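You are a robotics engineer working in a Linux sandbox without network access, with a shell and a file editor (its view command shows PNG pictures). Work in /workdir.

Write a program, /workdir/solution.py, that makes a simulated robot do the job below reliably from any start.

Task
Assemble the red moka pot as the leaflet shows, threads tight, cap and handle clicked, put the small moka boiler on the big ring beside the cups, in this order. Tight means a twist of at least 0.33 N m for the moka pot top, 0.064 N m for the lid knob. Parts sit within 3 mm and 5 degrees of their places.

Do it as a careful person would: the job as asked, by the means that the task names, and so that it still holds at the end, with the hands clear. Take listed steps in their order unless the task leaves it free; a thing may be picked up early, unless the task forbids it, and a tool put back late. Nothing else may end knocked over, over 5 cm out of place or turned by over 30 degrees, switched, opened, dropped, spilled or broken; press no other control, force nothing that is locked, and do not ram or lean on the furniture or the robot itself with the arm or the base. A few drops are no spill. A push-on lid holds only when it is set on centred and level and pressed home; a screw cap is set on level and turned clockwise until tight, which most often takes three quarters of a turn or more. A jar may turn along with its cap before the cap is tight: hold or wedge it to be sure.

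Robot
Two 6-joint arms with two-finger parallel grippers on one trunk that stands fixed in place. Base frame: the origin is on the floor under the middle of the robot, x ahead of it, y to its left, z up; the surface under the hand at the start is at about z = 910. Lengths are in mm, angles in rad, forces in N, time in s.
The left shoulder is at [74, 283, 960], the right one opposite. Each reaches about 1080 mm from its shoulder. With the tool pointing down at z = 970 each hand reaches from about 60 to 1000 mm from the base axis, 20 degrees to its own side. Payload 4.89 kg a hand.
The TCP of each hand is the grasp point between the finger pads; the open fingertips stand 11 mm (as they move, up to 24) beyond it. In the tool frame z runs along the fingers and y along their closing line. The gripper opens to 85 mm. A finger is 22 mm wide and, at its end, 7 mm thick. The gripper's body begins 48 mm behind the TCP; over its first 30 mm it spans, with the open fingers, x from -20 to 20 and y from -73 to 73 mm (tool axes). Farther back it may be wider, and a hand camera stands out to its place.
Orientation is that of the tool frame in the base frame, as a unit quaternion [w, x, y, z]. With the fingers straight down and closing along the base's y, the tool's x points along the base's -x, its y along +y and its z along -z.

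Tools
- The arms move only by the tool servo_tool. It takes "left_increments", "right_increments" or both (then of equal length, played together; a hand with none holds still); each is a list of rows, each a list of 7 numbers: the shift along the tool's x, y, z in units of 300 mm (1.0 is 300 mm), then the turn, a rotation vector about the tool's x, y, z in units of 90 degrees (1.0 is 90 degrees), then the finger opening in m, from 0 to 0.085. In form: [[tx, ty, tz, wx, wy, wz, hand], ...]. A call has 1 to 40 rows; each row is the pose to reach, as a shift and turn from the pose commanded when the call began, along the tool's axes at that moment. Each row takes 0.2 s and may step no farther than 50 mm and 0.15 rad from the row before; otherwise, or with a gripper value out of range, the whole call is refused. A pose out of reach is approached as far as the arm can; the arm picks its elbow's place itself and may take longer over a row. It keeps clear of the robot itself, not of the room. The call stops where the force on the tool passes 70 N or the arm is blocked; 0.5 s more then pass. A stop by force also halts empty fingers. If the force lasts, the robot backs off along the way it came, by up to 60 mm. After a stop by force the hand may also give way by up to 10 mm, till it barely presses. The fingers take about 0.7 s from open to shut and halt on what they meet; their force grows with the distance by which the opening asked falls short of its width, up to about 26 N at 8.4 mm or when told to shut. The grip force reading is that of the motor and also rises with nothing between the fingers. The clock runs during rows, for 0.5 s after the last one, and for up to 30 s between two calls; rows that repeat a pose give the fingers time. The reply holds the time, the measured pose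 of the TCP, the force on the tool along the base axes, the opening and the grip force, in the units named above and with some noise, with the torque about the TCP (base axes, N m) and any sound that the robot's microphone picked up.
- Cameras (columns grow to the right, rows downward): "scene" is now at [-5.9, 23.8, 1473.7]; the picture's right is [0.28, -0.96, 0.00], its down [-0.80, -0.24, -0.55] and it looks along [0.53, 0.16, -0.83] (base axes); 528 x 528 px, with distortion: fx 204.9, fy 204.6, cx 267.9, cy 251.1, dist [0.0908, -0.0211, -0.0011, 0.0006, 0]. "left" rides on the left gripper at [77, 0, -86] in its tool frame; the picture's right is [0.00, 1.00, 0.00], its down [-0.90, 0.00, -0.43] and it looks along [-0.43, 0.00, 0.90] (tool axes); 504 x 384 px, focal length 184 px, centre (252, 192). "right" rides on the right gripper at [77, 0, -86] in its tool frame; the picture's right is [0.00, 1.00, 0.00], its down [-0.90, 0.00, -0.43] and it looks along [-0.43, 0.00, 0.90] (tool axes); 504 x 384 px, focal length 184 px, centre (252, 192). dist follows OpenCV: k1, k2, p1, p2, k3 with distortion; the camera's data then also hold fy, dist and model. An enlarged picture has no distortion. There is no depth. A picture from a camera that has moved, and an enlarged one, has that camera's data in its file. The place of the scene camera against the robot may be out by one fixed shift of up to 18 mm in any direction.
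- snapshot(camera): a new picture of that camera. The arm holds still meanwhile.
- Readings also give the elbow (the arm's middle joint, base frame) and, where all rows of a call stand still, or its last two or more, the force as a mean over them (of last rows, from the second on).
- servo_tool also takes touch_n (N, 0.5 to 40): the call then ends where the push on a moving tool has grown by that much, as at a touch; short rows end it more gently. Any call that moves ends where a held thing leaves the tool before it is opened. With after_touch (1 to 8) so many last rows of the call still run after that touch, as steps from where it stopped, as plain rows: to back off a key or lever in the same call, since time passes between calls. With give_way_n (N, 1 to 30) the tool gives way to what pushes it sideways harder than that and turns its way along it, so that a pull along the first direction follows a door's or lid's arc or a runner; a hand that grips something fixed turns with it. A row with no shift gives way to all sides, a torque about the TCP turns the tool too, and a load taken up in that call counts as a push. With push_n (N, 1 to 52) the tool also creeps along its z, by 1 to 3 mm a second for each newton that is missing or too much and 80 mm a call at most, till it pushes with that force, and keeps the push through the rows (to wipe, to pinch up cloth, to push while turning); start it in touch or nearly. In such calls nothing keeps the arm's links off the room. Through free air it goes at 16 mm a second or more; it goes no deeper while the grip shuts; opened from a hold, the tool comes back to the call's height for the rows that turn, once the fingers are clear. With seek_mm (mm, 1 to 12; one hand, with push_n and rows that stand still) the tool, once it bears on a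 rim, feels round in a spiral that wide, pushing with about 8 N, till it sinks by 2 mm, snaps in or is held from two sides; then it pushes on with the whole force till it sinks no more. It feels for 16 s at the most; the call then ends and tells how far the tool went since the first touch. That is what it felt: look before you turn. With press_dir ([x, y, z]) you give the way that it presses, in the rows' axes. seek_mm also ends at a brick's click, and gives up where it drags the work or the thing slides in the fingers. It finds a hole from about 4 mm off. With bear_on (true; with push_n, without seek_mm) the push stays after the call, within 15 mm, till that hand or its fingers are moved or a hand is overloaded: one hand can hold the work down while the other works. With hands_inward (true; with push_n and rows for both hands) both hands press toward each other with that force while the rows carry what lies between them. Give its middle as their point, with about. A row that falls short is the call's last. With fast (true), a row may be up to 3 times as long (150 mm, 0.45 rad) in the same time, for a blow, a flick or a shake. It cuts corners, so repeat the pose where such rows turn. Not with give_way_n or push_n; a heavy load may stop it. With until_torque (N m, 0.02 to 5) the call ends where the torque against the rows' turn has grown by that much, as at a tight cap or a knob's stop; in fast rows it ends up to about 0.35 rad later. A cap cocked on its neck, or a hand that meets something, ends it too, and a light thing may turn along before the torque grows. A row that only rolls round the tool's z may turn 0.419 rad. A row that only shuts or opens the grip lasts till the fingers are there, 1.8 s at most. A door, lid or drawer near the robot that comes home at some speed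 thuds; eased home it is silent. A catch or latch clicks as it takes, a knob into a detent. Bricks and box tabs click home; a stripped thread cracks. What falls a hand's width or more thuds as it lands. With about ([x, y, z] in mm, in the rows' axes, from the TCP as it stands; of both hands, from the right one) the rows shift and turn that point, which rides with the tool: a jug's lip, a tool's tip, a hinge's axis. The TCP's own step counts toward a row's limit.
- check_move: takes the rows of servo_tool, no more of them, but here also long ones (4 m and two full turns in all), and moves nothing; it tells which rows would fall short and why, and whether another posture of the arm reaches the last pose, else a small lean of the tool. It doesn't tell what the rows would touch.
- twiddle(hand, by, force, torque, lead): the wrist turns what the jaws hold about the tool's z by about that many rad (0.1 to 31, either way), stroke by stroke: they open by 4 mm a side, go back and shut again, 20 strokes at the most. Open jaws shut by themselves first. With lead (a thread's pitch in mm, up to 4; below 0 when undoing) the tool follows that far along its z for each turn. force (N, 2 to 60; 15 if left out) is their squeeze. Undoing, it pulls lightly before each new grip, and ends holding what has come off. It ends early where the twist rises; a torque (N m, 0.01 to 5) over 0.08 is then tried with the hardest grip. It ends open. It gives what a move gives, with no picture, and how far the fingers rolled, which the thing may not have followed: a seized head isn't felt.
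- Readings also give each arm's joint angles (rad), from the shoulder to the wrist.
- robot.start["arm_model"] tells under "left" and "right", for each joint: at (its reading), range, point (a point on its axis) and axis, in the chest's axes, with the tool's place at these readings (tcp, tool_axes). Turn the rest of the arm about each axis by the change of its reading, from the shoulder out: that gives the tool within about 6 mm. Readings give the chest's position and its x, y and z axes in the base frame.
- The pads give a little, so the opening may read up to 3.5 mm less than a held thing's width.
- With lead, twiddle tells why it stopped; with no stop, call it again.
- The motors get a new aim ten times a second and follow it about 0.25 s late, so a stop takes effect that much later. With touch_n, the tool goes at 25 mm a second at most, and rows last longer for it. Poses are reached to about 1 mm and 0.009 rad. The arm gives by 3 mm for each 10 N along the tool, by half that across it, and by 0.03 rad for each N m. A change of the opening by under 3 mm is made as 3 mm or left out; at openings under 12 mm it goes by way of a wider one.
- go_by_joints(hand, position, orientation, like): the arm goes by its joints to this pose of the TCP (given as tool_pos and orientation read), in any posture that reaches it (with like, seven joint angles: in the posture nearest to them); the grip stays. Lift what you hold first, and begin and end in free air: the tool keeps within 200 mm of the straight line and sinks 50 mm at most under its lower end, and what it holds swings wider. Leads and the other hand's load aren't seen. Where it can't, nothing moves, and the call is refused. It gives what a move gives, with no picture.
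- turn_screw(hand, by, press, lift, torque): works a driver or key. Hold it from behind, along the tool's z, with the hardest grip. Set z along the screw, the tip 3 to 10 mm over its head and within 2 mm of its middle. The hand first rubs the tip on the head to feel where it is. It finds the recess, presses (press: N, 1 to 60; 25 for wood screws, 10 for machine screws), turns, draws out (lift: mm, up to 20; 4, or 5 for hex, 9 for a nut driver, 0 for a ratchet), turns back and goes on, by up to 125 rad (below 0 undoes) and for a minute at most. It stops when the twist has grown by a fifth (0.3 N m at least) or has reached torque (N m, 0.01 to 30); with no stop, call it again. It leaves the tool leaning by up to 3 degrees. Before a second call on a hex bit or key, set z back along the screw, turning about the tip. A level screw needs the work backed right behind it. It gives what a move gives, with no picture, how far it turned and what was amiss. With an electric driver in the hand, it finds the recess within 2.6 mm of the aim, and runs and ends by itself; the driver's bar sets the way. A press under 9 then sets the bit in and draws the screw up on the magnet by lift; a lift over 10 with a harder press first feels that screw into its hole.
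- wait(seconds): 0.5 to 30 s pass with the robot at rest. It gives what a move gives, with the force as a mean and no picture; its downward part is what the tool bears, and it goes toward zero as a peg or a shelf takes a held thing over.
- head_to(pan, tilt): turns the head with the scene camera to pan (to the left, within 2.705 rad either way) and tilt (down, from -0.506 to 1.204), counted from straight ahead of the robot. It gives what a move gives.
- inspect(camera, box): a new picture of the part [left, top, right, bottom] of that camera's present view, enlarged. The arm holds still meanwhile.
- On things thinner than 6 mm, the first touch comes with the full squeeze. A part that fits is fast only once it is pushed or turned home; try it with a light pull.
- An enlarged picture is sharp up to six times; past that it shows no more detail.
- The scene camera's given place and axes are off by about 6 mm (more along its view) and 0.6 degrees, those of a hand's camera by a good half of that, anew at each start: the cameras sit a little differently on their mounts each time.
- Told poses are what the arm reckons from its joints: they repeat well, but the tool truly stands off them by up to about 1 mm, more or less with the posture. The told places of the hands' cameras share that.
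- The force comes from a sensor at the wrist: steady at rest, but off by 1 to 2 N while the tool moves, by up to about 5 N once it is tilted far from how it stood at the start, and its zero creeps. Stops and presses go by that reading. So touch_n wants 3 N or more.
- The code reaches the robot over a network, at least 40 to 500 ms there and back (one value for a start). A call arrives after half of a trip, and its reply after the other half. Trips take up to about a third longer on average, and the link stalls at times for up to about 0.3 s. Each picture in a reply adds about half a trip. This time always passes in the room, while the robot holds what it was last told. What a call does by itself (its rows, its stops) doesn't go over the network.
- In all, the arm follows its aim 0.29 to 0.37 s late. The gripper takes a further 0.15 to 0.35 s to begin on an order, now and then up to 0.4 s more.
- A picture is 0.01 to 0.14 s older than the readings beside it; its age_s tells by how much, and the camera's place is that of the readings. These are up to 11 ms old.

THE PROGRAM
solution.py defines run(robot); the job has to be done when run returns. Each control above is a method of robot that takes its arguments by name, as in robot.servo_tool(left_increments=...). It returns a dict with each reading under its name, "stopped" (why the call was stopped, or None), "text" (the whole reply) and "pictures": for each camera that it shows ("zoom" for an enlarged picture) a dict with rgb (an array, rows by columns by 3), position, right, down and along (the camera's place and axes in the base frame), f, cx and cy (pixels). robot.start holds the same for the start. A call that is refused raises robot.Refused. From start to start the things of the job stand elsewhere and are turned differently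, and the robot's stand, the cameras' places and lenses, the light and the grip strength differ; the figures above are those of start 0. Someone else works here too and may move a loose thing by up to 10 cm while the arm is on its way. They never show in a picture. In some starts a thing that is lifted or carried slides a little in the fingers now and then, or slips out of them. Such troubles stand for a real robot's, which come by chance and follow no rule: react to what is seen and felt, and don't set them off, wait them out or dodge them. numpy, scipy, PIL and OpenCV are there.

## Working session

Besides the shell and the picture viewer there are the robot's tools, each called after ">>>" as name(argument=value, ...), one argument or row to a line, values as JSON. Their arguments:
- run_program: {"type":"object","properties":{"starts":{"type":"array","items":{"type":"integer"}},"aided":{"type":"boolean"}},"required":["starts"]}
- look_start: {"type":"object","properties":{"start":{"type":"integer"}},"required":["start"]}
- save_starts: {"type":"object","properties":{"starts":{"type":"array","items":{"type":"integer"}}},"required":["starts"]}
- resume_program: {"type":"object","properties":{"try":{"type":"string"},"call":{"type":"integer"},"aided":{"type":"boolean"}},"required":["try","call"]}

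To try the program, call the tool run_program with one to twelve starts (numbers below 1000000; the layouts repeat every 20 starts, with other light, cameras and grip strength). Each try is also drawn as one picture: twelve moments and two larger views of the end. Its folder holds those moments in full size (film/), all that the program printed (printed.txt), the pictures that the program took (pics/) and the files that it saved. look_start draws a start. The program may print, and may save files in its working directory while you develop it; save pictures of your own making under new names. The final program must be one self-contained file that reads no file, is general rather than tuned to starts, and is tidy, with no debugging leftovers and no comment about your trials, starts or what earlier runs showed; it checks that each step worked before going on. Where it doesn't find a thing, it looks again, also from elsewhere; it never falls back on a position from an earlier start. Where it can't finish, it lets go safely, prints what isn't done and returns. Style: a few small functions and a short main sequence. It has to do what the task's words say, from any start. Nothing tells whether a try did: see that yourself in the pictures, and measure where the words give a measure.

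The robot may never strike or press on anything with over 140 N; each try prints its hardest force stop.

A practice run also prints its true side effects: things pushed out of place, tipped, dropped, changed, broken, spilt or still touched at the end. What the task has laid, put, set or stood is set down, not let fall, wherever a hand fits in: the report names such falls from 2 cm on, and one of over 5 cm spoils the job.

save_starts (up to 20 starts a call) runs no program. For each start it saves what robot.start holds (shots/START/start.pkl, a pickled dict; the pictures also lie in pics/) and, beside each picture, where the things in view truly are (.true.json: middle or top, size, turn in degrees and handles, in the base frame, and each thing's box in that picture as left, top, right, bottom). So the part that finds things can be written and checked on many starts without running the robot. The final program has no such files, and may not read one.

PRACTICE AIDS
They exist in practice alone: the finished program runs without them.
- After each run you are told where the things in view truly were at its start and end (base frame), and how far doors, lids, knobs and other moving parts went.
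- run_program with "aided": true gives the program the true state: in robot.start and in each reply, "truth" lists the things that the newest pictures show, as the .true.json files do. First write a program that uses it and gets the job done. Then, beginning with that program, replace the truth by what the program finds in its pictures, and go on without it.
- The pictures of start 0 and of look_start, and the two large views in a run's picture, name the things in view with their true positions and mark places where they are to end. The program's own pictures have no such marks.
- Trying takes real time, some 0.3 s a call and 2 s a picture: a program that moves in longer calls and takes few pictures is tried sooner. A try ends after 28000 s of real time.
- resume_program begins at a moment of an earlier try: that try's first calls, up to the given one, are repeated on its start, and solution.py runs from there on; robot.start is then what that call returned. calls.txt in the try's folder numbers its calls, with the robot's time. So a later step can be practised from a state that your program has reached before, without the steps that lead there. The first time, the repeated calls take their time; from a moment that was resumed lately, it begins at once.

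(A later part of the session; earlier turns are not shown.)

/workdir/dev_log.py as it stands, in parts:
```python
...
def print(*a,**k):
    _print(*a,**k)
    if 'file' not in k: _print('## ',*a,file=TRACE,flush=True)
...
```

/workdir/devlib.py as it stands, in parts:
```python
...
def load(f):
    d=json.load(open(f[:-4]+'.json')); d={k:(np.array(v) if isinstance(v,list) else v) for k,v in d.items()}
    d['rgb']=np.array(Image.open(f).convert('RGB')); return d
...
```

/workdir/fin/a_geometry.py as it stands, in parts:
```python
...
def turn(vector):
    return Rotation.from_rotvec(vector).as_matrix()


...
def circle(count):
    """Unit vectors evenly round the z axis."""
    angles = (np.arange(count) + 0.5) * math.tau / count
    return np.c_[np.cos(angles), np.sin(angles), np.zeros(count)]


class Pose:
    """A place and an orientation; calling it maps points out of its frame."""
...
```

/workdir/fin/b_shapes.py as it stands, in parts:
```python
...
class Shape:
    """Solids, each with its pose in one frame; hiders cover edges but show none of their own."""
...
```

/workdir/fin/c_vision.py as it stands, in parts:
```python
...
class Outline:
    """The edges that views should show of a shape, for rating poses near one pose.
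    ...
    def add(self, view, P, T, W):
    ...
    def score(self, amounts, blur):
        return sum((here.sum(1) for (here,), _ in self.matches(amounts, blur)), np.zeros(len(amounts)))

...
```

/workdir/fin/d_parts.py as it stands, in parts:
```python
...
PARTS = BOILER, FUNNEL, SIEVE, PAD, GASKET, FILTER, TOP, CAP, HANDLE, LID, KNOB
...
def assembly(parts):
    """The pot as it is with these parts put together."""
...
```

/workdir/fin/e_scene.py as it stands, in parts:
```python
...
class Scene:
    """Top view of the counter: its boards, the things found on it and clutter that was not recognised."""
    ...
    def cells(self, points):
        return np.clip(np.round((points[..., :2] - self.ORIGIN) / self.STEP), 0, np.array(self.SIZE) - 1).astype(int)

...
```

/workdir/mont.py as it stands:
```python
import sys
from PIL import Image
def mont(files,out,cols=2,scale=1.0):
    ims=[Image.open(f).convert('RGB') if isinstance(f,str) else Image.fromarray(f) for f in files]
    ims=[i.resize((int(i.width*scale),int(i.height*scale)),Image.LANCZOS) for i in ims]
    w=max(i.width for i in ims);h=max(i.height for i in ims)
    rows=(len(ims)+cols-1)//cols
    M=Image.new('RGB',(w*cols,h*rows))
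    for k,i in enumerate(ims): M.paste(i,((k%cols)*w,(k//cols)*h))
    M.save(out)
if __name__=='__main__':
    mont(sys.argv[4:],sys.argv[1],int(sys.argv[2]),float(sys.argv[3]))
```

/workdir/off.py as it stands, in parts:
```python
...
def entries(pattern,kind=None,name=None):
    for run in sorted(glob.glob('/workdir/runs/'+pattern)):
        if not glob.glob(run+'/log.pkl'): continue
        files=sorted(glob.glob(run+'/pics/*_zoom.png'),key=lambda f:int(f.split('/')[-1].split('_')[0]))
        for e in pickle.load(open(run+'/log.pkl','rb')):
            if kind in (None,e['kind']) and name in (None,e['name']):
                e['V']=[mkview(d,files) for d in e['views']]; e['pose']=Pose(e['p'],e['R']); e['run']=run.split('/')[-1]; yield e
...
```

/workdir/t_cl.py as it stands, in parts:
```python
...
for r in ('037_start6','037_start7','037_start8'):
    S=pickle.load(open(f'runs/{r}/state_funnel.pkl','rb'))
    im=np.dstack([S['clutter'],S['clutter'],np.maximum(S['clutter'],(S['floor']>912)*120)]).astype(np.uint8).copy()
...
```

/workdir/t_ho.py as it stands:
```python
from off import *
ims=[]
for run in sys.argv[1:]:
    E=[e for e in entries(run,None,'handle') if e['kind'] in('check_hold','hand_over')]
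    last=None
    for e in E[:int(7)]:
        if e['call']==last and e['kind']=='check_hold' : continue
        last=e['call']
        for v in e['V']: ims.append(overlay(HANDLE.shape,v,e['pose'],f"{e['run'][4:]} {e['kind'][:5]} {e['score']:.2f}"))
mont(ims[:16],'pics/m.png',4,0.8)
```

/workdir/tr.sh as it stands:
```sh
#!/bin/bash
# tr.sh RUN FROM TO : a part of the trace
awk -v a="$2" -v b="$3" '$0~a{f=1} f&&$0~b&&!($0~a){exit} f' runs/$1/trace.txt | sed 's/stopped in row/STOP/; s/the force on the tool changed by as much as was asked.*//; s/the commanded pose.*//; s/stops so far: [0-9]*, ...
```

```bash
cd /workdir; export OMP_NUM_THREADS=1 OPENBLAS_NUM_THREADS=1; ls runs | tail -20; python3 t_ho.py 040_start9 040_start11 2>&1 | tail -3; grep -h "check_hold handle\|hand_over handle" runs/040_start{9,11,15,10,12}/trace.txt | cut -c1-220
```

```text
035_start2
035_start3
036_start1
037_start5
037_start6
037_start7
037_start8
038_start4
038_start5
038_start6
038_start8
039_start8
040_start10
040_start11
040_start12
040_start13
040_start14
040_start15
040_start16
040_start9
  # check_hold handle 0.55 at [519.3 -53.9 941.1] d [ 1.3 -0.5 -1.3] rot [-0.5 -0.7 -1.1] tilt 89.5 yaw -89 true [506.0, -65.0] foot 911.5 tilt 90 yaw -90.0
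  # check_hold handle 0.65 at [537.2 -55.3 926.7] d [-16.6  -1.9  13. ] rot [-0.2  6.2 -1.3] tilt 96.5 yaw -89 true [506.0, -65.0] foot 911.5 tilt 90 yaw -90.0
  # check_hold handle 0.68 at [ 509.2   55.7 1051.7] d [-0.8  1.3 -0.8] rot [-1.5 -0.8  0.2] tilt 50.2 yaw 2 true [519.0, 24.0] foot 1008.5 tilt 45 yaw 0.0
  # check_hold handle 0.68 at [ 509.3   56.5 1051.9] d [-1.5  1.2 -0.3] rot [-1.8 -1.3  0.2] tilt 49.7 yaw 2 true [519.0, 24.0] foot 1008.5 tilt 45 yaw 0.0
  # hand_over handle 0.10 at [ 508.5   54.8 1046.9] d [-0.8 -1.  -4.8] rot [-2.  -1.6 -0.4] tilt 52.3 yaw 2 true [519.0, 24.0] foot 1008.5 tilt 45 yaw 0.0
  # check_hold handle 0.69 at [ 510.6   54.6 1050.7] d [ 0.2  0.1 -0.6] rot [-0.1  0.5 -0. ] tilt 50.6 yaw 2 true [521.0, 23.0] foot 1007.5 tilt 45 yaw 0.0
  # check_hold handle 0.67 at [ 510.5   52.7 1050.4] d [ 1.7  0.2 -1.7] rot [ 0.7  1.7 -0.1] tilt 51.9 yaw 2 true [521.0, 23.0] foot 1007.5 tilt 45 yaw 0.0
  # hand_over handle 0.08 at [ 510.1   56.6 1047.5] d [-0.5  2.  -3.2] rot [-1.7  0.7 -3.6] tilt 52.4 yaw -2 true [520.0, 24.0] foot 1007.5 tilt 45 yaw 0.0
  # check_hold handle 0.70 at [ 510.2   55.7 1050.2] d [ 0.3  0.  -0.1] rot [0.4 0.3 0. ] tilt 50.9 yaw 2 true [520.0, 25.0] foot 1007.5 tilt 45 yaw 0.0
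  # check_hold handle 0.69 at [ 510.2   54.8 1050.1] d [ 1.   0.  -0.6] rot [ 0.7  0.9 -0. ] tilt 51.5 yaw 2 true [520.0, 25.0] foot 1007.5 tilt 45 yaw 0.0
  # hand_over handle 0.10 at [ 510.6   56.8 1046.7] d [ 0.4  1.1 -3.6] rot [-2.2 -0.4 -1.3] tilt 53.2 yaw 0 true [520.0, 24.0] foot 1007.5 tilt 45 yaw 0.0
  # check_hold handle 0.64 at [ 510.2   56.6 1050.8] d [-1.4  0.   0.2] rot [0.7 2.1 0. ] tilt 53.4 yaw 1 true [520.0, 26.0] foot 1008.5 tilt 46 yaw 0.0
  # check_hold handle 0.64 at [ 510.2   57.8 1050.9] d [-2.2 -0.   0.9] rot [0.4 1.4 0.1] tilt 52.8 yaw 1 true [520.0, 26.0] foot 1008.5 tilt 46 yaw 0.0
  # hand_over handle 0.10 at [ 511.6   56.4 1045.1] d [ 1.4 -0.2 -5.7] rot [-2.3  0.3 -1.3] tilt 55.8 yaw -0 true [520.0, 26.0] foot 1008.5 tilt 46 yaw 0.0
  # check_hold handle 0.66 at [ 510.4   54.5 1050.1] d [ 0.6 -0.3 -0.6] rot [ 0.4 -0.7 -0.1] tilt 52.9 yaw 1 true [521.0, 25.0] foot 1007.5 tilt 46 yaw 0.0
  # check_hold handle 0.68 at [ 510.3   52.  1049.9] d [ 2.5 -0.2 -2.3] rot [ 0.5  0.8 -0.3] tilt 54.3 yaw 1 true [521.0, 25.0] foot 1007.5 tilt 46 yaw 0.0
  # hand_over handle 0.11 at [ 505.6   57.5 1046.2] d [-4.8  3.  -3.9] rot [-1.8 -4.   4.8] tilt 55.1 yaw 6 true [520.0, 25.0] foot 1007.5 tilt 46 yaw 0.0
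  # check_hold handle 0.64 at [ 509.4   56.2 1050.3] d [-0.3  0.3  0.8] rot [-0.1 -0.3  0.2] tilt 52.2 yaw 1 true [520.0, 26.0] foot 1008.5 tilt 46 yaw 0.0
  # check_hold handle 0.64 at [ 509.4   57.4 1050.4] d [-1.3  0.2  1.5] rot [-0.6 -1.   0.3] tilt 51.4 yaw 2 true [520.0, 26.0] foot 1008.5 tilt 46 yaw 0.0
  # hand_over handle 0.10 at [ 504.6   57.9 1046.2] d [-4.8  1.7 -4.1] rot [-1.9 -2.4  1.9] tilt 54.2 yaw 3 true [520.0, 26.0] foot 1008.5 tilt 46 yaw 0.0
  # check_hold handle 0.70 at [598.7 -84.3 954.8] d [-0.8 -1.3  1.8] rot [ 1.1 -0.3 -0.3] tilt 74.3 yaw -61 true [573.0, -109.0] foot 925.5 tilt 68 yaw -61.0
  # check_hold handle 0.68 at [617.3 -74.  946.8] d [-17.3  -1.2  17.4] rot [  1.8 -15.6  -0.1] tilt 59.0 yaw -61 true [573.0, -109.0] foot 925.5 tilt 68 yaw -61.0
  # check_hold handle 0.51 at [ 451.7 -151.2  941.2] d [-0.3 -0.7 -0.5] rot [ 0.1 -0.5 -0.6] tilt 88.2 yaw -89 true [438.0, -162.0] foot 911.5 tilt 90 yaw -89.0
  # check_hold handle 0.52 at [ 447.9 -151.2  944.7] d [ 3.4 -0.8 -4.1] rot [-0.7  4.3 -1. ] tilt 93.0 yaw -88 true [438.0, -162.0] foot 911.5 tilt 90 yaw -89.0
  # check_hold handle 0.15 at [ 430.8  -47.9 1049.8] d [-0.   1.4  0.1] rot [ 0.5  3.1 -1.4] tilt 47.5 yaw 1 true [442.0, -49.0] foot 997.5 tilt 90 yaw -1.0
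  # check_hold handle 0.21 at [ 431.1  -43.4 1047.3] d [-1.5  1.1  5.1] rot [ 5.4 21.3  2. ] tilt 65.6 yaw -5 true [442.0, -49.0] foot 997.5 tilt 90 yaw -1.0
  # hand_over handle 0.06 at [ 433.1  -48.6 1046.9] d [ 0.9 -0.6 -3. ] rot [-7.   3.3  1.9] tilt 51.3 yaw 2 true [442.0, -49.0] foot 997.5 tilt 90 yaw -1.0
  # check_hold handle 0.17 at [ 429.8  -47.2 1051.1] d [-1.8  1.1 -0.4] rot [ 2.3  4.4 -1.7] tilt 48.8 yaw -0 true [441.0, -49.0] foot 997.5 tilt 90 yaw 0.0
  # check_hold handle 0.36 at [ 429.2  -42.7 1035.8] d [ 5.9  1.8 13.6] rot [ 1.1 36.1  0.8] tilt 80.4 yaw -1 true [441.0, -49.0] foot 997.5 tilt 90 yaw 0.0
  # hand_over handle 0.12 at [ 428.7  -39.5 1038.9] d [-0.5  3.2  3.1] rot [-0.8  0.1 -1.9] tilt 81.2 yaw -3 true [441.0, -49.0] foot 997.5 tilt 90 yaw 0.0
  # check_hold handle 0.40 at [ 431.2  -47.5 1048.9] d [0.5 0.4 0.5] rot [-0.3  0.5 -0.3] tilt 81.0 yaw -0 true [443.0, -54.0] foot 1011.5 tilt 90 yaw 0.0
  # check_hold handle 0.71 at [ 432.1  -37.4 1037.1] d [ 1.7 -0.4 16. ] rot [-0.6 14.8  0.7] tilt 95.2 yaw -1 true [443.0, -54.0] foot 1011.5 tilt 90 yaw 0.0
  # check_hold handle 0.64 at [414.1  53.  938. ] d [ 0.4 -0.9 -0.4] rot [ 0.4  0.1 -0.1] tilt 94.8 yaw -29 true [416.0, 34.0] foot 912.5 tilt 90 yaw -29.0
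  # check_hold handle 0.62 at [413.9  53.  938. ] d [ 0.5 -0.7 -0.5] rot [ 0.2  0.1 -0.3] tilt 94.8 yaw -29 true [416.0, 34.0] foot 912.5 tilt 90 yaw -29.0
  # check_hold handle 0.51 at [411.   50.2 934.4] d [ 1.8  0.3 -2. ] rot [0.5 3.5 0.7] tilt 92.3 yaw -30 true [415.0, 35.0] foot 903.5 tilt 90 yaw -29.0
  # check_hold handle 0.53 at [411.7  51.7 936.5] d [ 0.2  0.4 -4.1] rot [-2.  18.7  0.2] tilt 107.5 yaw -30 true [415.0, 35.0] foot 903.5 tilt 90 yaw -29.0
  # check_hold handle 0.59 at [ 395.6   11.  1049.6] d [ 2.7  0.4 -2.6] rot [-0.9  1.8 -1.9] tilt 50.6 yaw 1 true [407.0, 8.0] foot 1010.5 tilt 46 yaw 1.0
  # check_hold handle 0.53 at [ 395.4    9.1 1049.8] d [ 3.9  0.6 -4.1] rot [-2.   3.2 -2. ] tilt 51.9 yaw 2 true [407.0, 8.0] foot 1010.5 tilt 46 yaw 1.0
  # hand_over handle 0.38 at [ 396.1   17.8 1049.6] d [0.5 6.8 0. ] rot [ 3.4  0.9 -0. ] tilt 47.2 yaw 1 true [407.0, 8.0] foot 1010.5 tilt 46 yaw 1.0
  # check_hold handle 0.60 at [ 396.2   18.2 1049.5] d [-0.1 -0.3 -0.2] rot [-0.9 -0.8  0.1] tilt 46.3 yaw 2 true [407.0, 9.0] foot 1010.5 tilt 47 yaw 1.0
  # check_hold handle 0.61 at [ 396.1   18.2 1049.6] d [-0.1 -0.3 -0.3] rot [-0.9 -0.8  0. ] tilt 46.2 yaw 2 true [407.0, 9.0] foot 1010.5 tilt 47 yaw 1.0
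  # check_hold handle 0.56 at [ 490.3   50.7 1052.9] d [ 0.3  0.6 -0.4] rot [0.5 0.1 0.1] tilt 0.6 yaw 180 true [480.0, 51.0] foot 1008.5 tilt 2 yaw 180.0
  # check_hold handle 0.53 at [ 490.3   50.7 1052.9] d [ 0.3  0.7 -0.4] rot [ 0.7  0.1 -0.2] tilt 0.9 yaw 180 true [480.0, 51.0] foot 1008.5 tilt 2 yaw 180.0
  # check_hold handle 0.51 at [ 377.7 -248.2  942.9] d [ 2.7  0.5 -2.7] rot [-0.1  2.  -1.3] tilt 91.3 yaw -85 true [368.0, -260.0] foot 911.5 tilt 90 yaw -86.0
  # check_hold handle 0.56 at [ 379.7 -246.6  944.3] d [ 0.6  1.9 -4.2] rot [ 0.5 18.6  0.6] tilt 107.8 yaw -87 true [368.0, -260.0] foot 911.5 tilt 90 yaw -86.0
  # check_hold handle 0.29 at [ 427.2 -180.  1051. ] d [-1.9  0.3 -0.6] rot [ 1.4  4.1 -0.5] tilt 51.3 yaw 0 true [440.0, -177.0] foot 985.5 tilt 123 yaw -2.0
  # check_hold handle 0.48 at [ 426.9 -175.3 1019.1] d [17.2  0.8 25.3] rot [ 2.9 60.6  0.6] tilt 107.7 yaw -0 true [440.0, -177.0] foot 985.5 tilt 123 yaw -2.0
  # check_hold handle 0.29 at [588.2  17.  942.9] d [-4.   0.4  2.4] rot [-1.9 -6.1 -0.4] tilt 100.7 yaw -144 true [574.0, 15.0] foot 908.5 tilt 122 yaw -146.0
  # check_hold handle 0.42 at [595.7   8.6 956. ] d [-21.3   1.3   1.3] rot [ -3.  -25.7  -2.3] tilt 81.2 yaw -142 true [574.0, 15.0] foot 908.5 tilt 122 yaw -146.0
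  # check_hold handle 0.38 at [ 564.5   53.8 1053.4] d [-2.7 -2.1 -3.3] rot [2.3 0.7 3.2] tilt 82.8 yaw -1 true [577.0, 36.0] foot 1001.5 tilt 123 yaw -1.0
  # check_hold handle 0.64 at [ 564.3   70.9 1039. ] d [-4.7 -1.9 19. ] rot [ 2.2 11.5  1. ] tilt 93.6 yaw 1 true [577.0, 36.0] foot 1001.5 tilt 123 yaw -1.0
  # hand_over handle 0.08 at [ 562.5   69.9 1041.2] d [-1.8 -1.   2.1] rot [-2.   1.9  3.2] tilt 95.5 yaw 4 true [577.0, 36.0] foot 1001.5 tilt 123 yaw -1.0
  # check_hold handle 0.34 at [470.7 100.1 946.7] d [0.9 0.2 0.7] rot [ 2.8 -0.  -0.6] tilt 92.3 yaw -165 true [450.0, 129.0] foot 909.5 tilt 119 yaw -164.0
  # check_hold handle 0.33 at [468.2 104.7 947.1] d [ 4.1 -0.9 -3.3] rot [ 2.9  0.7 -0.4] tilt 92.9 yaw -165 true [450.0, 129.0] foot 909.5 tilt 119 yaw -164.0
  # check_hold handle 0.64 at [464.7 119.5 938.6] d [-2.2  0.2  1.8] rot [ 0.6 -4.3  0.2] tilt 85.6 yaw -160 true [449.0, 130.0] foot 911.5 tilt 90 yaw -161.0
  # check_hold handle 0.61 at [462.6 125.9 944.2] d [ 4.6  0.4 -3.9] rot [ 1.6  3.6 -0.4] tilt 93.6 yaw -159 true [449.0, 130.0] foot 911.5 tilt 90 yaw -161.0
  # check_hold handle 0.50 at [ 427.7   18.9 1048.9] d [-1.3  0.1  0.8] rot [0.8 0.6 0.1] tilt 41.2 yaw -1 true [440.0, 5.0] foot 1010.5 tilt 45 yaw 0.0
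  # check_hold handle 0.58 at [ 427.9    8.4 1048.7] d [ 6.3 -0.  -6.4] rot [-1.2  9.  -1.1] tilt 49.6 yaw 1 true [440.0, 5.0] foot 1010.5 tilt 45 yaw 0.0
  # hand_over handle 0.38 at [ 428.8   14.6 1049.2] d [ 1.1 -4.3  0.3] rot [-3.9 -0.   1.6] tilt 45.1 yaw 1 true [439.0, 5.0] foot 1010.5 tilt 45 yaw 0.0
  # check_hold handle 0.49 at [ 427.6   14.4 1048.7] d [-1.2  0.3  0.5] rot [-0.1 -1.  -0.9] tilt 45.2 yaw 0 true [439.0, 6.0] foot 1009.5 tilt 45 yaw 0.0
  # check_hold handle 0.48 at [ 427.6   14.4 1048.7] d [-1.2  0.3  0.5] rot [-0.1 -1.  -0.9] tilt 45.2 yaw 0 true [439.0, 6.0] foot 1009.5 tilt 45 yaw 0.0
  # check_hold handle 0.55 at [ 485.   -81.  1051.7] d [ 1.2 -0.6  0.3] rot [ 0.  -0.4  0.8] tilt 0.3 yaw 179 true [474.0, -80.0] foot 1009.5 tilt 0 yaw 179.0
  # check_hold handle 0.55 at [ 485.   -81.  1051.7] d [ 1.2 -0.7  0.2] rot [ 0.1 -0.4  0.9] tilt 0.3 yaw 178 true [474.0, -80.0] foot 1009.5 tilt 0 yaw 179.0
  # check_hold handle 0.50 at [ 500.1 -151.4  940.3] d [-0.3 -0.9 -0.5] rot [1.1 1.9 1.3] tilt 90.4 yaw -91 true [487.0, -161.0] foot 910.5 tilt 90 yaw -89.0
  # check_hold handle 0.56 at [ 496.9 -150.8  946.5] d [ 2.8 -0.3 -6.7] rot [-3.4 18.9 -2.2] tilt 107.3 yaw -87 true [487.0, -161.0] foot 910.5 tilt 90 yaw -89.0
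  # check_hold handle 0.51 at [ 518.1  -86.2 1048.9] d [-0.3  1.3  0. ] rot [-1.3 -2.4 -2.2] tilt 44.6 yaw 1 true [530.0, -96.0] foot 1009.5 tilt 47 yaw 0.0
  # check_hold handle 0.48 at [ 518.3  -90.9 1049. ] d [ 2.9  1.1 -3.4] rot [-0.6  3.  -0.3] tilt 50.0 yaw -1 true [530.0, -96.0] foot 1009.5 tilt 47 yaw 0.0
  # hand_over handle 0.47 at [ 518.5  -86.9 1047.8] d [ 0.4 -0.7 -1.1] rot [-2.1 -0.2  0.3] tilt 46.7 yaw 1 true [529.0, -96.0] foot 1009.5 tilt 47 yaw 0.0
  # check_hold handle 0.62 at [ 518.8  -86.2 1048.4] d [ 0.3  0.  -0.9] rot [-0.  -1.7 -0.2] tilt 46.7 yaw -0 true [529.0, -96.0] foot 1009.5 tilt 47 yaw 0.0
  # check_hold handle 0.62 at [ 518.8  -86.2 1048.4] d [ 0.3  0.  -0.9] rot [-0.  -1.7 -0.2] tilt 46.7 yaw -0 true [529.0, -96.0] foot 1009.5 tilt 47 yaw 0.0
  # check_hold handle 0.59 at [ 578.9   13.5 1051.2] d [-0.9 -0.2  0.1] rot [0.1 0.1 0.3] tilt 0.3 yaw 179 true [567.0, 14.0] foot 1008.5 tilt 1 yaw 179.0
  # check_hold handle 0.59 at [ 578.9   13.5 1051.2] d [-0.9 -0.1  0.1] rot [0.1 0.1 0.2] tilt 0.3 yaw 179 true [567.0, 14.0] foot 1008.5 tilt 1 yaw 179.0
  # check_hold handle 0.43 at [ 450.2 -152.6  942.6] d [ 0.7 -0.8 -1.2] rot [ 0.2  0.1 -1. ] tilt 90.3 yaw -89 true [438.0, -163.0] foot 911.5 tilt 90 yaw -90.0
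  # check_hold handle 0.60 at [ 453.3 -152.5  943. ] d [-2.4 -0.7 -1.6] rot [-1.4 16.1 -1.4] tilt 106.3 yaw -89 true [438.0, -163.0] foot 911.5 tilt 90 yaw -90.0
  # check_hold handle 0.58 at [ 386.9  -45.4 1049.3] d [-0.7  1.5  0.4] rot [2.9 0.6 2.4] tilt 61.8 yaw -2 true [398.0, -56.0] foot 1007.5 tilt 45 yaw 0.0
  # check_hold handle 0.60 at [ 386.8  -48.  1049. ] d [ 1.4  1.7 -1.2] rot [3.1 0.4 2.3] tilt 61.6 yaw -2 true [398.0, -56.0] foot 1007.5 tilt 45 yaw 0.0
  # hand_over handle 0.35 at [ 387.9  -46.9 1047. ] d [ 1.  -1.6 -2.3] rot [13.3 -0.2  2.9] tilt 48.5 yaw 1 true [398.0, -56.0] foot 1007.5 tilt 45 yaw 0.0
  # check_hold handle 0.60 at [ 385.9  -48.7 1045.5] d [-2.1  0.1  2.3] rot [ 1.8 -0.   0.1] tilt 46.7 yaw 1 true [398.0, -57.0] foot 1008.5 tilt 47 yaw 0.0
  # check_hold handle 0.60 at [ 385.8  -48.8 1045.5] d [-2.1  0.1  2.3] rot [1.8 0.  0.1] tilt 46.7 yaw 1 true [398.0, -57.0] foot 1008.5 tilt 47 yaw 0.0
  # check_hold handle 0.57 at [ 446.6   51.2 1053.2] d [-0.  -0.5 -1.1] rot [ 0.  -1.1 -0.1] tilt 1.0 yaw -179 true [434.0, 51.0] foot 1010.5 tilt 1 yaw -179.0
  # check_hold handle 0.56 at [ 446.6   51.2 1053.2] d [ 0.  -0.5 -1.1] rot [ 0.  -1.1 -0.1] tilt 1.0 yaw -179 true [434.0, 51.0] foot 1010.5 tilt 1 yaw -179.0
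```

View /workdir/pics/m.png

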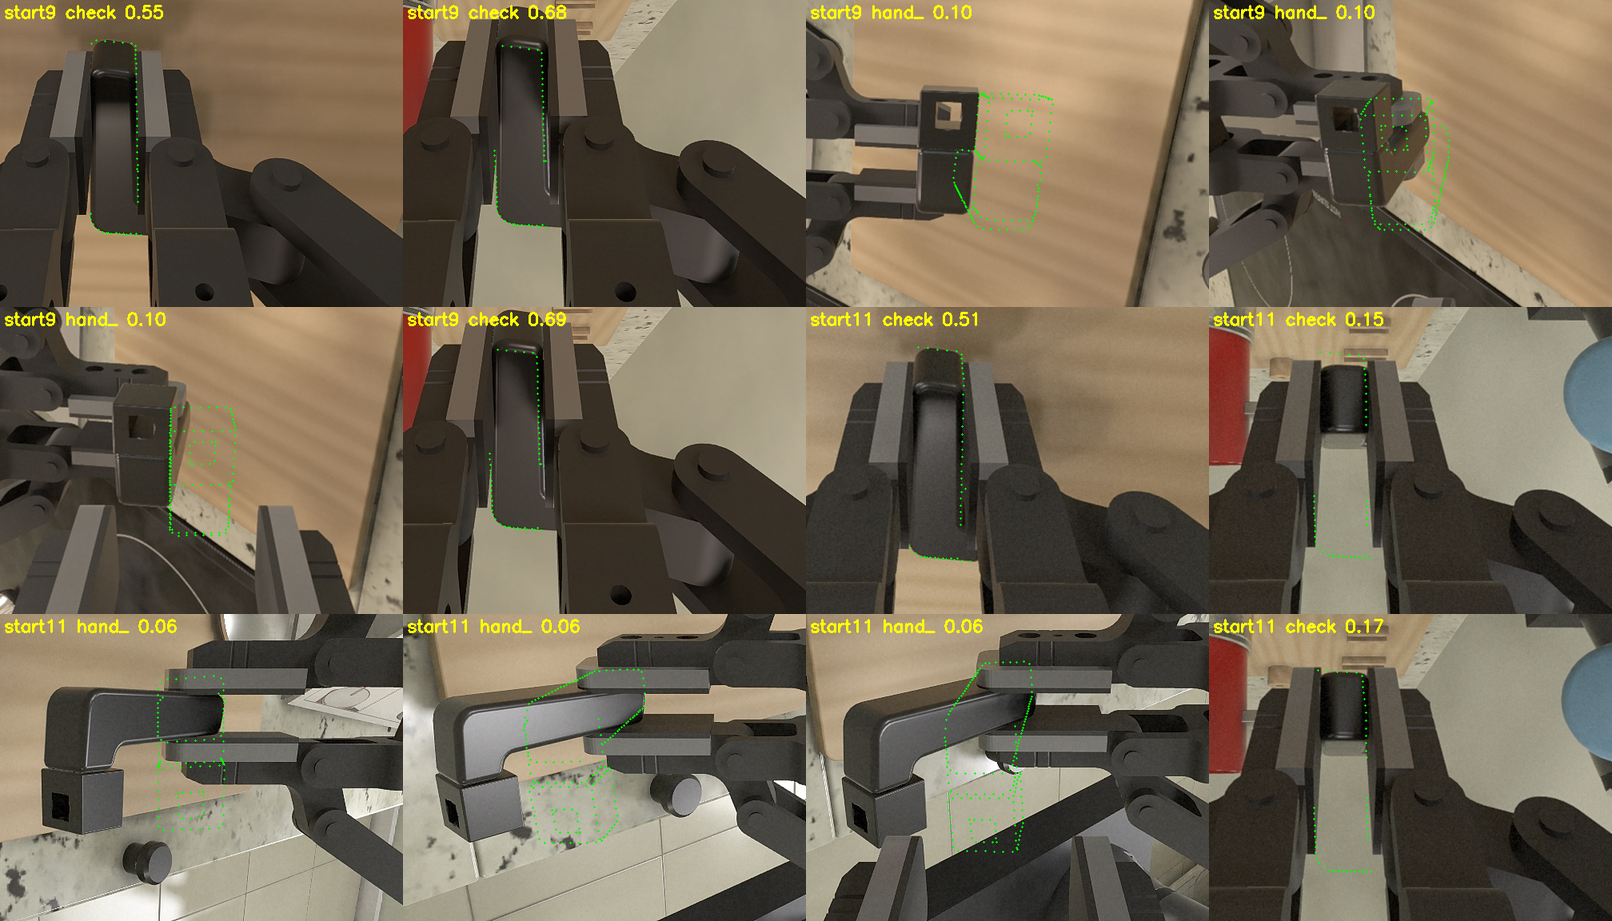

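```bash
cd /workdir; W=210 ./tr.sh 040_start13 "> carry" "look_for" | head -70
```

```text
  # > carry real 1359 cpu 185
  # > take pot  right  real 1360 cpu 185
566 836.5 l 15  [421.2, 560.0, 1301.3] F [0.8, -0.8, -2.4] T [0.08, 0.1, -0.04] g 34.4 0.0 J6 -0.723 
567 842.3 r 25  [685.9, 38.9, 1063.4] F [1.2, -0.6, -0.9] T [0.07, 0.18, 0.0] g 79.5 0.1 J6 0.459 
568 inspect right 127
569 843.5 r 2  [685.8, 38.6, 1079.0] F [-0.1, -0.4, -1.3] T [0.05, 0.02, 0.0] g 79.5 0.1 J6 0.457 
570 845.5 r 7  [626.2, 118.6, 1098.6] F [0.6, -0.1, -0.6] T [0.01, 0.11, 0.02] g 79.5 0.1 J6 0.579 
571 inspect right 128
  # fit_anyhow pot 0.39 at [616.2 121.4 909.1] d [-0.9  1.9 -1. ] rot [0.7 0.4 0. ] tilt 1.0 yaw 178 true [616.0, 118.0] foot 910.0 tilt 0 yaw -54.0
  # fit_anyhow pot 0.44 at [616.6 118.7 909.4] d [ 0.4 -2.7  0.2] rot [-1.  -0.1 -1.3] tilt 0.3 yaw 177 true [616.0, 118.0] foot 910.0 tilt 0 yaw -54.0
  # fit_anyhow pot 0.38 at [616.3 121.5 909.1] d [-0.9  1.9 -1. ] rot [0.7 0.4 0. ] tilt 1.0 yaw 178 true [616.0, 118.0] foot 910.0 tilt 0 yaw -54.0
  # fit_anyhow pot 0.44 at [616.7 118.7 909.4] d [ 0.4 -2.7  0.2] rot [-1.  -0.2 -1.3] tilt 0.3 yaw 177 true [616.0, 118.0] foot 910.0 tilt 0 yaw -54.0
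  # fit_anyhow pot 0.44 at [616.6 118.6 909.4] d [0.2 0.1 0. ] rot [ 0.  -0.1  0. ] tilt 0.3 yaw 177 true [616.0, 118.0] foot 910.0 tilt 0 yaw -54.0
  # fit_anyhow pot 0.44 at [616.6 118.7 909.4] d [-0.   0.1 -0. ] rot [0.  0.  0.1] tilt 0.3 yaw 177 true [616.0, 118.0] foot 910.0 tilt 0 yaw -54.0
572 860.0 r 2  [619.0, 111.6, 1116.1] F [-0.1, -0.2, -0.4] T [0.03, 0.01, 0.01] g 79.5 0.0 J6 0.578 
573 861.4 r 4  [629.2, 118.4, 1074.4] F [0.3, 0.4, -1.0] T [-0.03, 0.07, 0.02] g 79.5 0.0 J6 0.607 
574 inspect right 129
  # locate pot 0.45 at [616.6 118.9 909.2] d [ 0.   0.2 -0.1] rot [ 0. -0. -0.] tilt 0.2 yaw 177 true [616.0, 118.0] foot 910.0 tilt 0 yaw -54.0
  # locate pot 0.45 at [616.6 118.9 909.2] d [ 0. -0.  0.] rot [-0. -0. -0.] tilt 0.2 yaw 177 true [616.0, 118.0] foot 910.0 tilt 0 yaw -54.0
575 867.1 r 2  [627.5, 118.9, 1066.4] F [0.5, -0.5, -0.6] T [0.07, 0.07, 0.0] g 79.5 0.0 J6 0.609 
576 869.1 r 7 touch_n=4 [621.6, 118.6, 1032.9] F [0.5, -0.3, -0.2] T [0.05, 0.08, 0.01] g 79.5 0.0 J6 0.613 
577 870.8 r 5 touch_n=4 [619.9, 119.3, 1025.4] F [0.3, 0.0, -0.2] T [0.0, 0.03, 0.01] g 79.5 0.1 J6 0.616 
578 872.2 r 1  [619.7, 119.0, 1025.4] F [0.1, -1.9, 1.1] T [0.09, 0.05, 0.01] g 67.2 35.0 J6 0.616 
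579 873.7 r 4  [619.7, 119.2, 1039.4] F [0.8, -0.3, -5.2] T [0.06, 0.13, 0.01] g 67.2 34.6 J6 0.616 
580 inspect right 130
  # check_hold pot 0.49 at [616.8 118.7 923.8] d [-0.1 -0.4 -0.6] rot [-0.1 -0.2  0.6] tilt 0.1 yaw 176 true [616.0, 118.0] foot 924.0 tilt 0 yaw -54.0
  # check_hold pot 0.49 at [616.8 118.7 923.8] d [-0.  -0.4 -0.6] rot [-0.1 -0.2  0.7] tilt 0.1 yaw 176 true [616.0, 118.0] foot 924.0 tilt 0 yaw -54.0
  # > set_down right  real 1402 cpu 204
581 875.7 r 2  [620.3, 118.4, 1068.6] F [0.3, -0.4, -5.4] T [0.06, 0.06, 0.0] g 67.2 35.3 J6 0.614 
582 878.0 r 20  [771.3, 13.6, 1069.0] F [-0.3, 0.4, 0.0] T [-0.06, -0.03, 0.0] g 50.4 0.0 J6 1.506 STOP 9 (right hand): the held thing left the tool; 
##  slip pot [769.  17. 953.] REAL
##  Trouble: the thing has slipped out of the fingers
583 879.6 r 5  [757.6, -3.9, 1113.1] F [-0.1, -0.3, 0.0] T [0.05, 0.01, 0.01] g 50.4 0.2 J6 1.491 
  # > carry real 1410 cpu 204
```

```bash
cd /workdir; export OMP_NUM_THREADS=1 OPENBLAS_NUM_THREADS=1; cat > t_map.py <<'E'
from off import *
ims=[]
for run in sorted(glob.glob('runs/0[34][0-9]_start*'))[::-1]:
    fs=glob.glob(run+'/state_carry.pkl') or glob.glob(run+'/state_funnel.pkl')
    if not fs or any(run.split('start')[1]==x for x,_ in ims): continue
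    S=pickle.load(open(fs[0],'rb'))
    if 'clutter' not in S or 'ring' not in S: continue
    sc=Scene(); sc.floor=S['floor'].astype(np.float32)
    im=np.dstack([255-S['clutter']]*3).copy(); im[sc.floor>911]=(im[sc.floor>911]*[1,.85,.6]).astype(np.uint8)
    pot=S['things'].get('pot',S['things'].get(0))[0]; ring=S['ring'][0]
    c=lambda p: tuple(int(v) for v in sc.cells(np.array(p))[::-1])
    cv2.line(im,c(pot),c(ring),(255,0,0),1); cv2.circle(im,c(pot),12,(255,0,0),1); cv2.circle(im,c(ring),38,(255,0,0),1)
    for k in (11,12):
        if k in S['things']: cv2.circle(im,c(S['things'][k][0]),10,(0,0,255),2)
    im=np.ascontiguousarray(im[::-1,::-1][:, 100:460]); cv2.putText(im,run.split('start')[1],(5,22),0,.7,(0,160,0),2)
    ims.append((run.split('start')[1],im))
mont([i for _,i in ims][:16],'pics/m.png',4,1.15)
E
python3 t_map.py
```

```text
(no output)
```

View /workdir/pics/m.png

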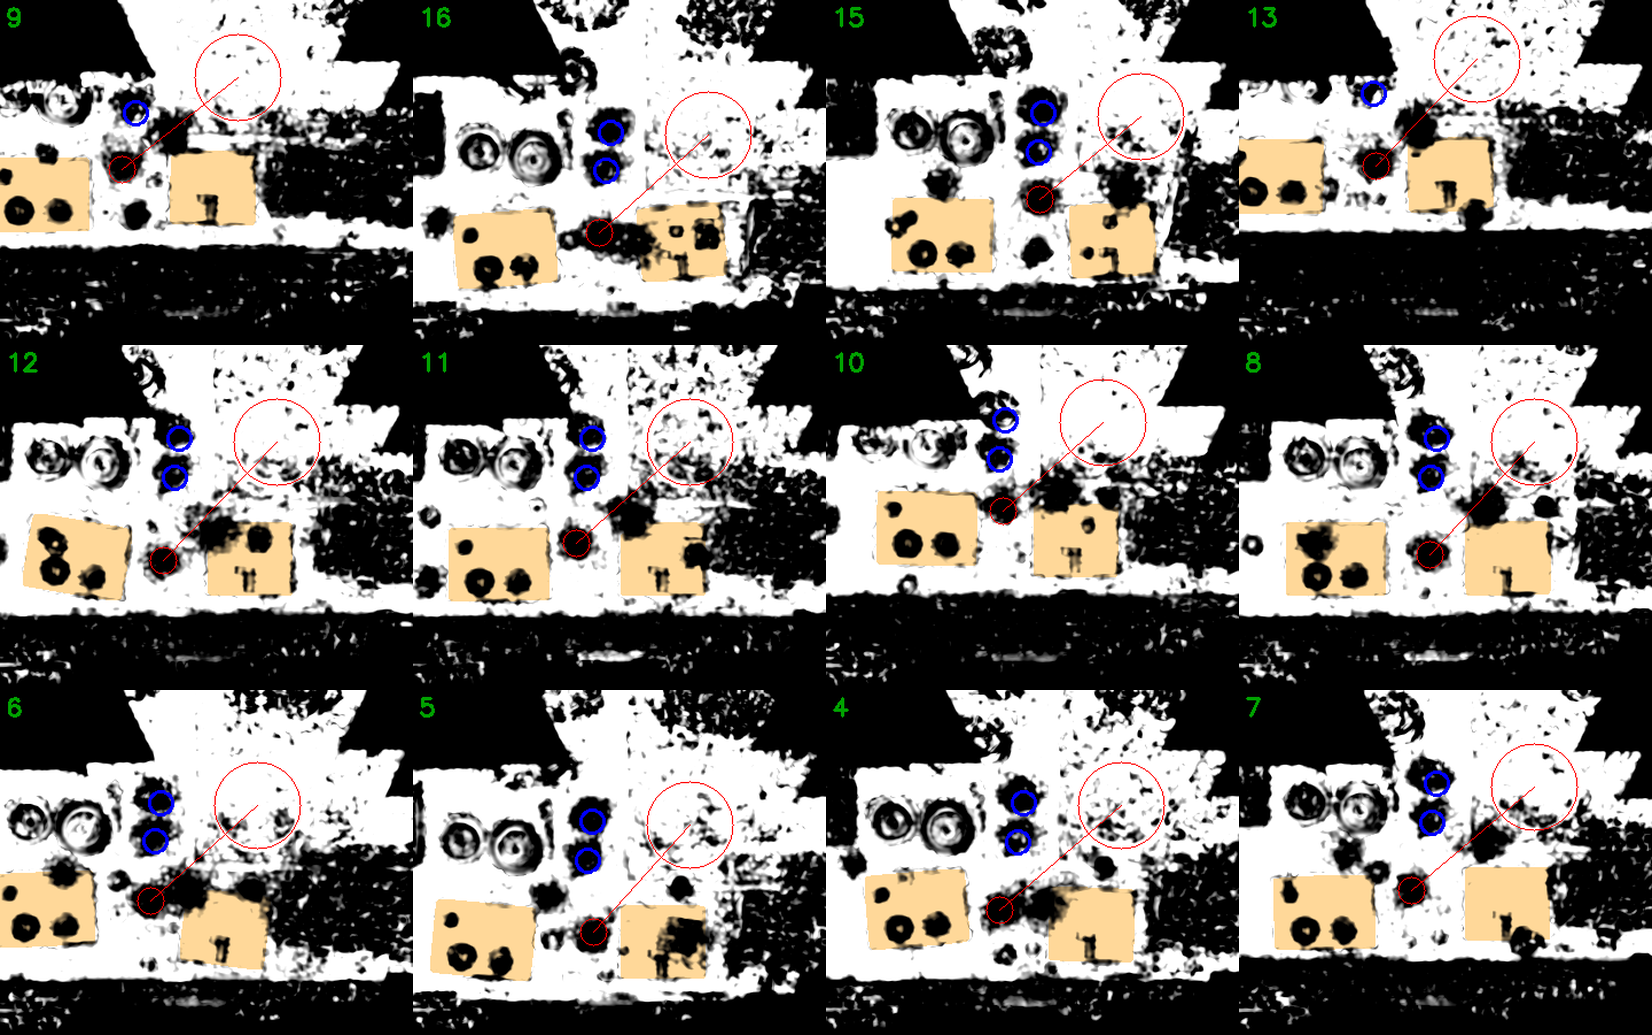

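```bash
cd /workdir; export OMP_NUM_THREADS=1 OPENBLAS_NUM_THREADS=1; cat > t_yaw2.py <<'E'
from off import *
seen=set()
for e in entries('0[34][0-9]*',None,'pot'):
    if e['built']<7 or e['kind'] not in ('fit_anyhow','locate') or (e['run'],e['call']) in seen: continue
    if e['built']<11 and len([1 for r,c in seen if r==e['run']])>1: continue
    seen.add((e['run'],e['call']))
    shape=assembly(PARTS[:e['built']]).shape
    post = Shape(*(solid for solid in shape.solids if isinstance(solid[0], Block)), hiders=shape.hiders)
    def match(at, blur):
        outline = Outline(post, e['V'], at, count=16)
        return outline.score(np.zeros((1, 3)), blur)[0] * outline.total
    y0=math.atan2(e['R0'][1,0],e['R0'][0,0]); y1=math.atan2(e['R'][1,0],e['R'][0,0])
    base=e['pose']@Pose(R=turn(Z*(y0-y1)))
    m=np.array([match(base@Pose(R=turn(Z*math.radians(k))),1.2) for k in range(0,360,6)])
    near=np.r_[m[:2],m[-1:]].max(); k=m[4:-3].argmax()+4
    print(e['run'],e['call'],e['built'],e['kind'],e['p'].round(),f'prior {math.degrees(y0):.0f} near {near:.0f} m0 {m[0]:.0f} else {m[k]:.0f} at {6*k} med {np.median(m):.0f}')
E
timeout 550 python3 t_yaw2.py
```

```text
037_start7 410 7 locate [526.  27. 910.] prior -180 near 125 m0 125 else 17 at 60 med -14
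037_start7 474 8 locate [526.  28. 910.] prior -179 near 106 m0 106 else 13 at 204 med -14
037_start7 647 11 locate [526.  27. 909.] prior -179 near 457 m0 129 else 92 at 336 med -8
037_start7 651 11 locate [526.  27. 909.] prior 174 near 687 m0 687 else 56 at 24 med -4
037_start7 669 11 locate [ 797. -294.  911.] prior -180 near 389 m0 389 else 70 at 30 med -6
037_start8 349 7 locate [504. -21. 909.] prior 180 near 61 m0 61 else 15 at 288 med -8
038_start4 330 7 fit_anyhow [476.  27. 910.] prior -178 near 144 m0 144 else 20 at 168 med -12
038_start4 358 7 fit_anyhow [475.  26. 910.] prior -178 near 86 m0 86 else 26 at 192 med -13
038_start4 636 11 fit_anyhow [476.  26. 909.] prior -178 near 388 m0 388 else 75 at 336 med -13
038_start4 639 11 locate [476.  26. 909.] prior 179 near 707 m0 707 else 51 at 24 med -11
038_start4 660 11 fit_anyhow [ 746. -295.  912.] prior -135 near 341 m0 341 else 51 at 24 med -10Traceback (most recent call last):
  File "/workdir/t_yaw2.py", line 4, in <module>
    if e['built']<7 or e['kind'] not in ('fit_anyhow','locate') or (e['run'],e['call']) in seen: continue
       ~^^^^^^^^^
KeyError: 'built'
```

```bash
cd /workdir; export OMP_NUM_THREADS=1 OPENBLAS_NUM_THREADS=1; sed -i "s/entries('0\[34\]\[0-9\]\*',None,'pot')/entries('040*',None,'pot')/; s/if e\['built'\]<7/if e.get('built',0)<7/" t_yaw2.py; timeout 550 python3 t_yaw2.py; W=200 ./tr.sh 040_start11 "> set_down" "xxxx" | tail -40
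```

```text
040_start10 320 7 fit_anyhow [618.  13. 909.] prior 179 near 155 m0 155 else 24 at 192 med -12
040_start10 362 8 fit_anyhow [619.  13. 909.] prior 179 near 109 m0 109 else 13 at 156 med -14
040_start10 567 11 fit_anyhow [617.  17. 909.] prior 179 near 513 m0 513 else 65 at 30 med -16
040_start10 569 11 locate [618.  12. 909.] prior 177 near 652 m0 652 else 57 at 24 med -20
040_start10 587 11 fit_anyhow [ 844. -246.  912.] prior 180 near 265 m0 265 else 74 at 288 med -1
040_start11 321 7 fit_anyhow [531.  51. 910.] prior 180 near 84 m0 84 else 28 at 168 med -11
040_start11 363 8 fit_anyhow [531.  51. 910.] prior 176 near 78 m0 66 else 13 at 162 med -16
040_start11 642 11 fit_anyhow [532.  50. 910.] prior -179 near 51 m0 -9 else 189 at 318 med -9
040_start11 645 11 locate [531.  51. 910.] prior 140 near 484 m0 484 else 83 at 30 med -3
040_start11 663 11 fit_anyhow [ 794. -247.  912.] prior 135 near 67 m0 67 else 89 at 72 med -4
040_start11 734 11 fit_anyhow [ 794. -247.  912.] prior 135 near 248 m0 248 else 44 at 36 med -3
040_start12 322 7 fit_anyhow [487.  52. 909.] prior -179 near 88 m0 88 else 31 at 168 med -12
040_start12 365 8 fit_anyhow [487.  52. 909.] prior 178 near 63 m0 55 else 14 at 162 med -14
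040_start12 580 11 fit_anyhow [486.  52. 909.] prior -180 near 520 m0 520 else 48 at 330 med -14
040_start12 583 11 locate [487.  50. 909.] prior 179 near 701 m0 701 else 53 at 24 med -14
040_start12 601 11 fit_anyhow [ 796. -246.  911.] prior 180 near 379 m0 379 else 82 at 30 med -6
040_start13 320 7 fit_anyhow [617. 119. 910.] prior 179 near 166 m0 166 else 29 at 168 med -15
040_start13 363 8 fit_anyhow [617. 119. 910.] prior 179 near 116 m0 116 else 11 at 156 med -14
040_start13 571 11 fit_anyhow [616. 121. 909.] prior 178 near 429 m0 429 else 93 at 24 med -5
040_start13 574 11 locate [617. 119. 909.] prior 177 near 657 m0 657 else 122 at 24 med -12
040_start13 595 11 fit_anyhow [728.  59. 911.] prior 135 near 262 m0 262 else 93 at 252 med 2
040_start15 320 7 fit_anyhow [526. -81. 909.] prior 179 near 161 m0 161 else 27 at 192 med -13
040_start15 363 8 fit_anyhow [527. -82. 909.] prior 179 near 112 m0 112 else 20 at 336 med -11
040_start15 630 11 fit_anyhow [524. -80. 909.] prior 179 near 497 m0 497 else 101 at 336 med -13
040_start15 633 11 locate [525. -82. 909.] prior 176 near 738 m0 738 else 68 at 270 med -10
040_start15 652 11 fit_anyhow [ 745. -345.  911.] prior -180 near 377 m0 377 else 48 at 30 med -15
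040_start16 357 7 fit_anyhow [441. -11. 910.] prior -179 near 117 m0 117 else 24 at 336 med -12
040_start16 399 8 fit_anyhow [441. -11. 910.] prior 178 near 72 m0 72 else 18 at 30 med -15
040_start16 670 11 fit_anyhow [443.  -9. 909.] prior -179 near 63 m0 51 else 410 at 324 med -3
040_start16 672 11 locate [442.  -9. 909.] prior 146 near 618 m0 618 else 70 at 276 med -14
040_start16 691 11 fit_anyhow [ 696. -294.  911.] prior 150 near 383 m0 383 else 70 at 336 med -14
040_start9 320 7 fit_anyhow [609. 155. 910.] prior -179 near 157 m0 157 else 25 at 24 med -12
040_start9 362 8 fit_anyhow [610. 155. 910.] prior 178 near 91 m0 55 else 33 at 30 med -15
710 1202.0 l 7  [454.0, 318.6, 1149.7] F [0.3, 0.0, 0.4] T [0.06, 0.1, -0.03] g 75.1 0.2 J6 -0.103 hardest press of base, trunk or arm so far: 33 N | stops so far: 1
711 inspect left 176
712 1206.3 l 17  [514.3, 268.7, 1099.9] F [-0.1, 1.4, 0.0] T [-0.19, 0.01, -0.02] g 75.1 0.1 J6 -2.166 hardest press of base, trunk or arm so far: 33 N | stops so far: 1
713 inspect left 177
714 1208.7 l 7  [493.9, 168.5, 1230.3] F [0.2, 1.2, 0.7] T [-0.14, 0.04, -0.04] g 75.1 0.0 J6 -1.244 hardest press of base, trunk or arm so far: 33 N | stops so far: 1
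715 inspect left 178
716 1212.0 l 12  [613.3, 148.5, 1230.2] F [-0.3, 1.0, 0.9] T [-0.13, -0.03, -0.03] g 75.1 0.0 J6 0.232 hardest press of base, trunk or arm so far: 33 N | stops so far: 1
717 inspect left 179
718 1214.3 l 7  [424.2, 148.8, 1230.6] F [0.5, 0.9, 0.9] T [-0.1, 0.07, -0.03] g 75.1 0.0 J6 0.335 hardest press of base, trunk or arm so far: 33 N | stops so far: 1
719 inspect left 180
720 1217.1 l 9  [454.2, -111.5, 1229.8] F [-0.9, 0.6, 0.1] T [-0.06, -0.11, -0.03] g 75.1 0.1 J6 0.723 hardest press of base, trunk or arm so far: 33 N | stops so far: 1
721 inspect left 181
  # > see_on_counter pot   real 1693 cpu 258
  # candidates pot [] true [796.0, -244.0] foot 912.0 tilt 0 yaw 125.0 took 14
##  Trouble: the pot is not to be seen
  # > carry real 1706 cpu 272
  # > look_for pot real 1706 cpu 272
722 1235.8 l 21  [419.3, 560.3, 1300.0] F [0.2, 1.2, -0.2] T [-0.16, 0.03, -0.03] g 75.1 0.0 J6 -0.724 hardest press of base, trunk or arm so far: 33 N | stops so far: 1
723 1241.0 r 17  [816.0, -214.3, 1150.2] F [-0.5, -0.3, -1.4] T [0.03, -0.08, 0.01] g 77.5 0.1 J6 0.094 hardest press of base, trunk or arm so far: 33 N | stops so far: 1
724 inspect right 182
725 1243.4 r 3  [774.3, -197.4, 1150.0] F [0.0, -0.4, -1.7] T [0.05, 0.0, 0.01] g 77.5 0.1 J6 0.122 hardest press of base, trunk or arm so far: 33 N | stops so far: 1
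726 inspect right 183
727 1245.1 r 4  [774.9, -296.7, 1149.5] F [0.1, 0.2, -1.1] T [-0.04, 0.0, 0.01] g 77.5 0.0 J6 -0.016 hardest press of base, trunk or arm so far: 33 N | stops so far: 1
728 inspect right 184
729 1246.7 r 3  [833.9, -303.0, 1149.8] F [-0.4, -0.7, -1.4] T [0.07, -0.05, 0.01] g 77.5 0.0 J6 -0.021 hardest press of base, trunk or arm so far: 33 N | stops so far: 1
730 inspect right 185
  # > see_on_counter pot   real 1721 cpu 272
  # candidates pot [(array([ 793., -246.,  912.]), 1)] true [796.0, -244.0] foot 912.0 tilt 0 yaw 125.0 took 38
731 1278.3 r 4  [849.8, -324.2, 1077.1] F [-0.2, -0.5, -1.4] T [0.07, -0.04, 0.01] g 77.5 0.0 J6 -0.049 hardest press of base, trunk or arm so far: 33 N | stops so far: 1
732 inspect right 186
733 1280.5 r 6  [849.8, -168.5, 1076.6] F [-0.3, -1.2, -1.3] T [0.16, -0.05, 0.01] g 77.5 0.0 J6 0.147 hardest press of base, trunk or arm so far: 33 N | stops so far: 1
734 inspect right 187
  # fit_anyhow pot 0.34 at [ 793.7 -247.4  911.8] d [ 0.7 -1.8 -0.4] rot [-0.7 -0.2  0. ] tilt 0.2 yaw 135 true [796.0, -244.0] foot 912.0 tilt 0 yaw 125.0
  # fit_anyhow pot 0.34 at [ 793.6 -247.5  911.8] d [-0.1 -0.1  0. ] rot [-0.   0.  -0.1] tilt 0.3 yaw 134 true [796.0, -244.0] foot 912.0 tilt 0 yaw 125.0
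  # fit_anyhow pot 0.34 at [ 793.7 -247.4  911.8] d [ 0.7 -1.8 -0.4] rot [-0.7 -0.2  0. ] tilt 0.2 yaw 135 true [796.0, -244.0] foot 912.0 tilt 0 yaw 125.0
  # fit_anyhow pot 0.34 at [ 793.6 -247.5  911.9] d [-0.1 -0.1  0. ] rot [-0.   0.  -0.2] tilt 0.3 yaw 134 true [796.0, -244.0] foot 912.0 tilt 0 yaw 125.0
  # fit_anyhow pot 0.34 at [ 793.6 -247.5  911.8] d [ 0.1 -0.2  0. ] rot [-0.1 -0.   0. ] tilt 0.2 yaw 134 true [796.0, -244.0] foot 912.0 tilt 0 yaw 125.0
  # fit_anyhow pot 0.34 at [ 793.6 -247.5  911.8] d [-0. -0. -0.] rot [-0.  0. -0.] tilt 0.3 yaw 134 true [796.0, -244.0] foot 912.0 tilt 0 yaw 125.0
##  abort too many surveys
##  real 1786 cpu 323
```

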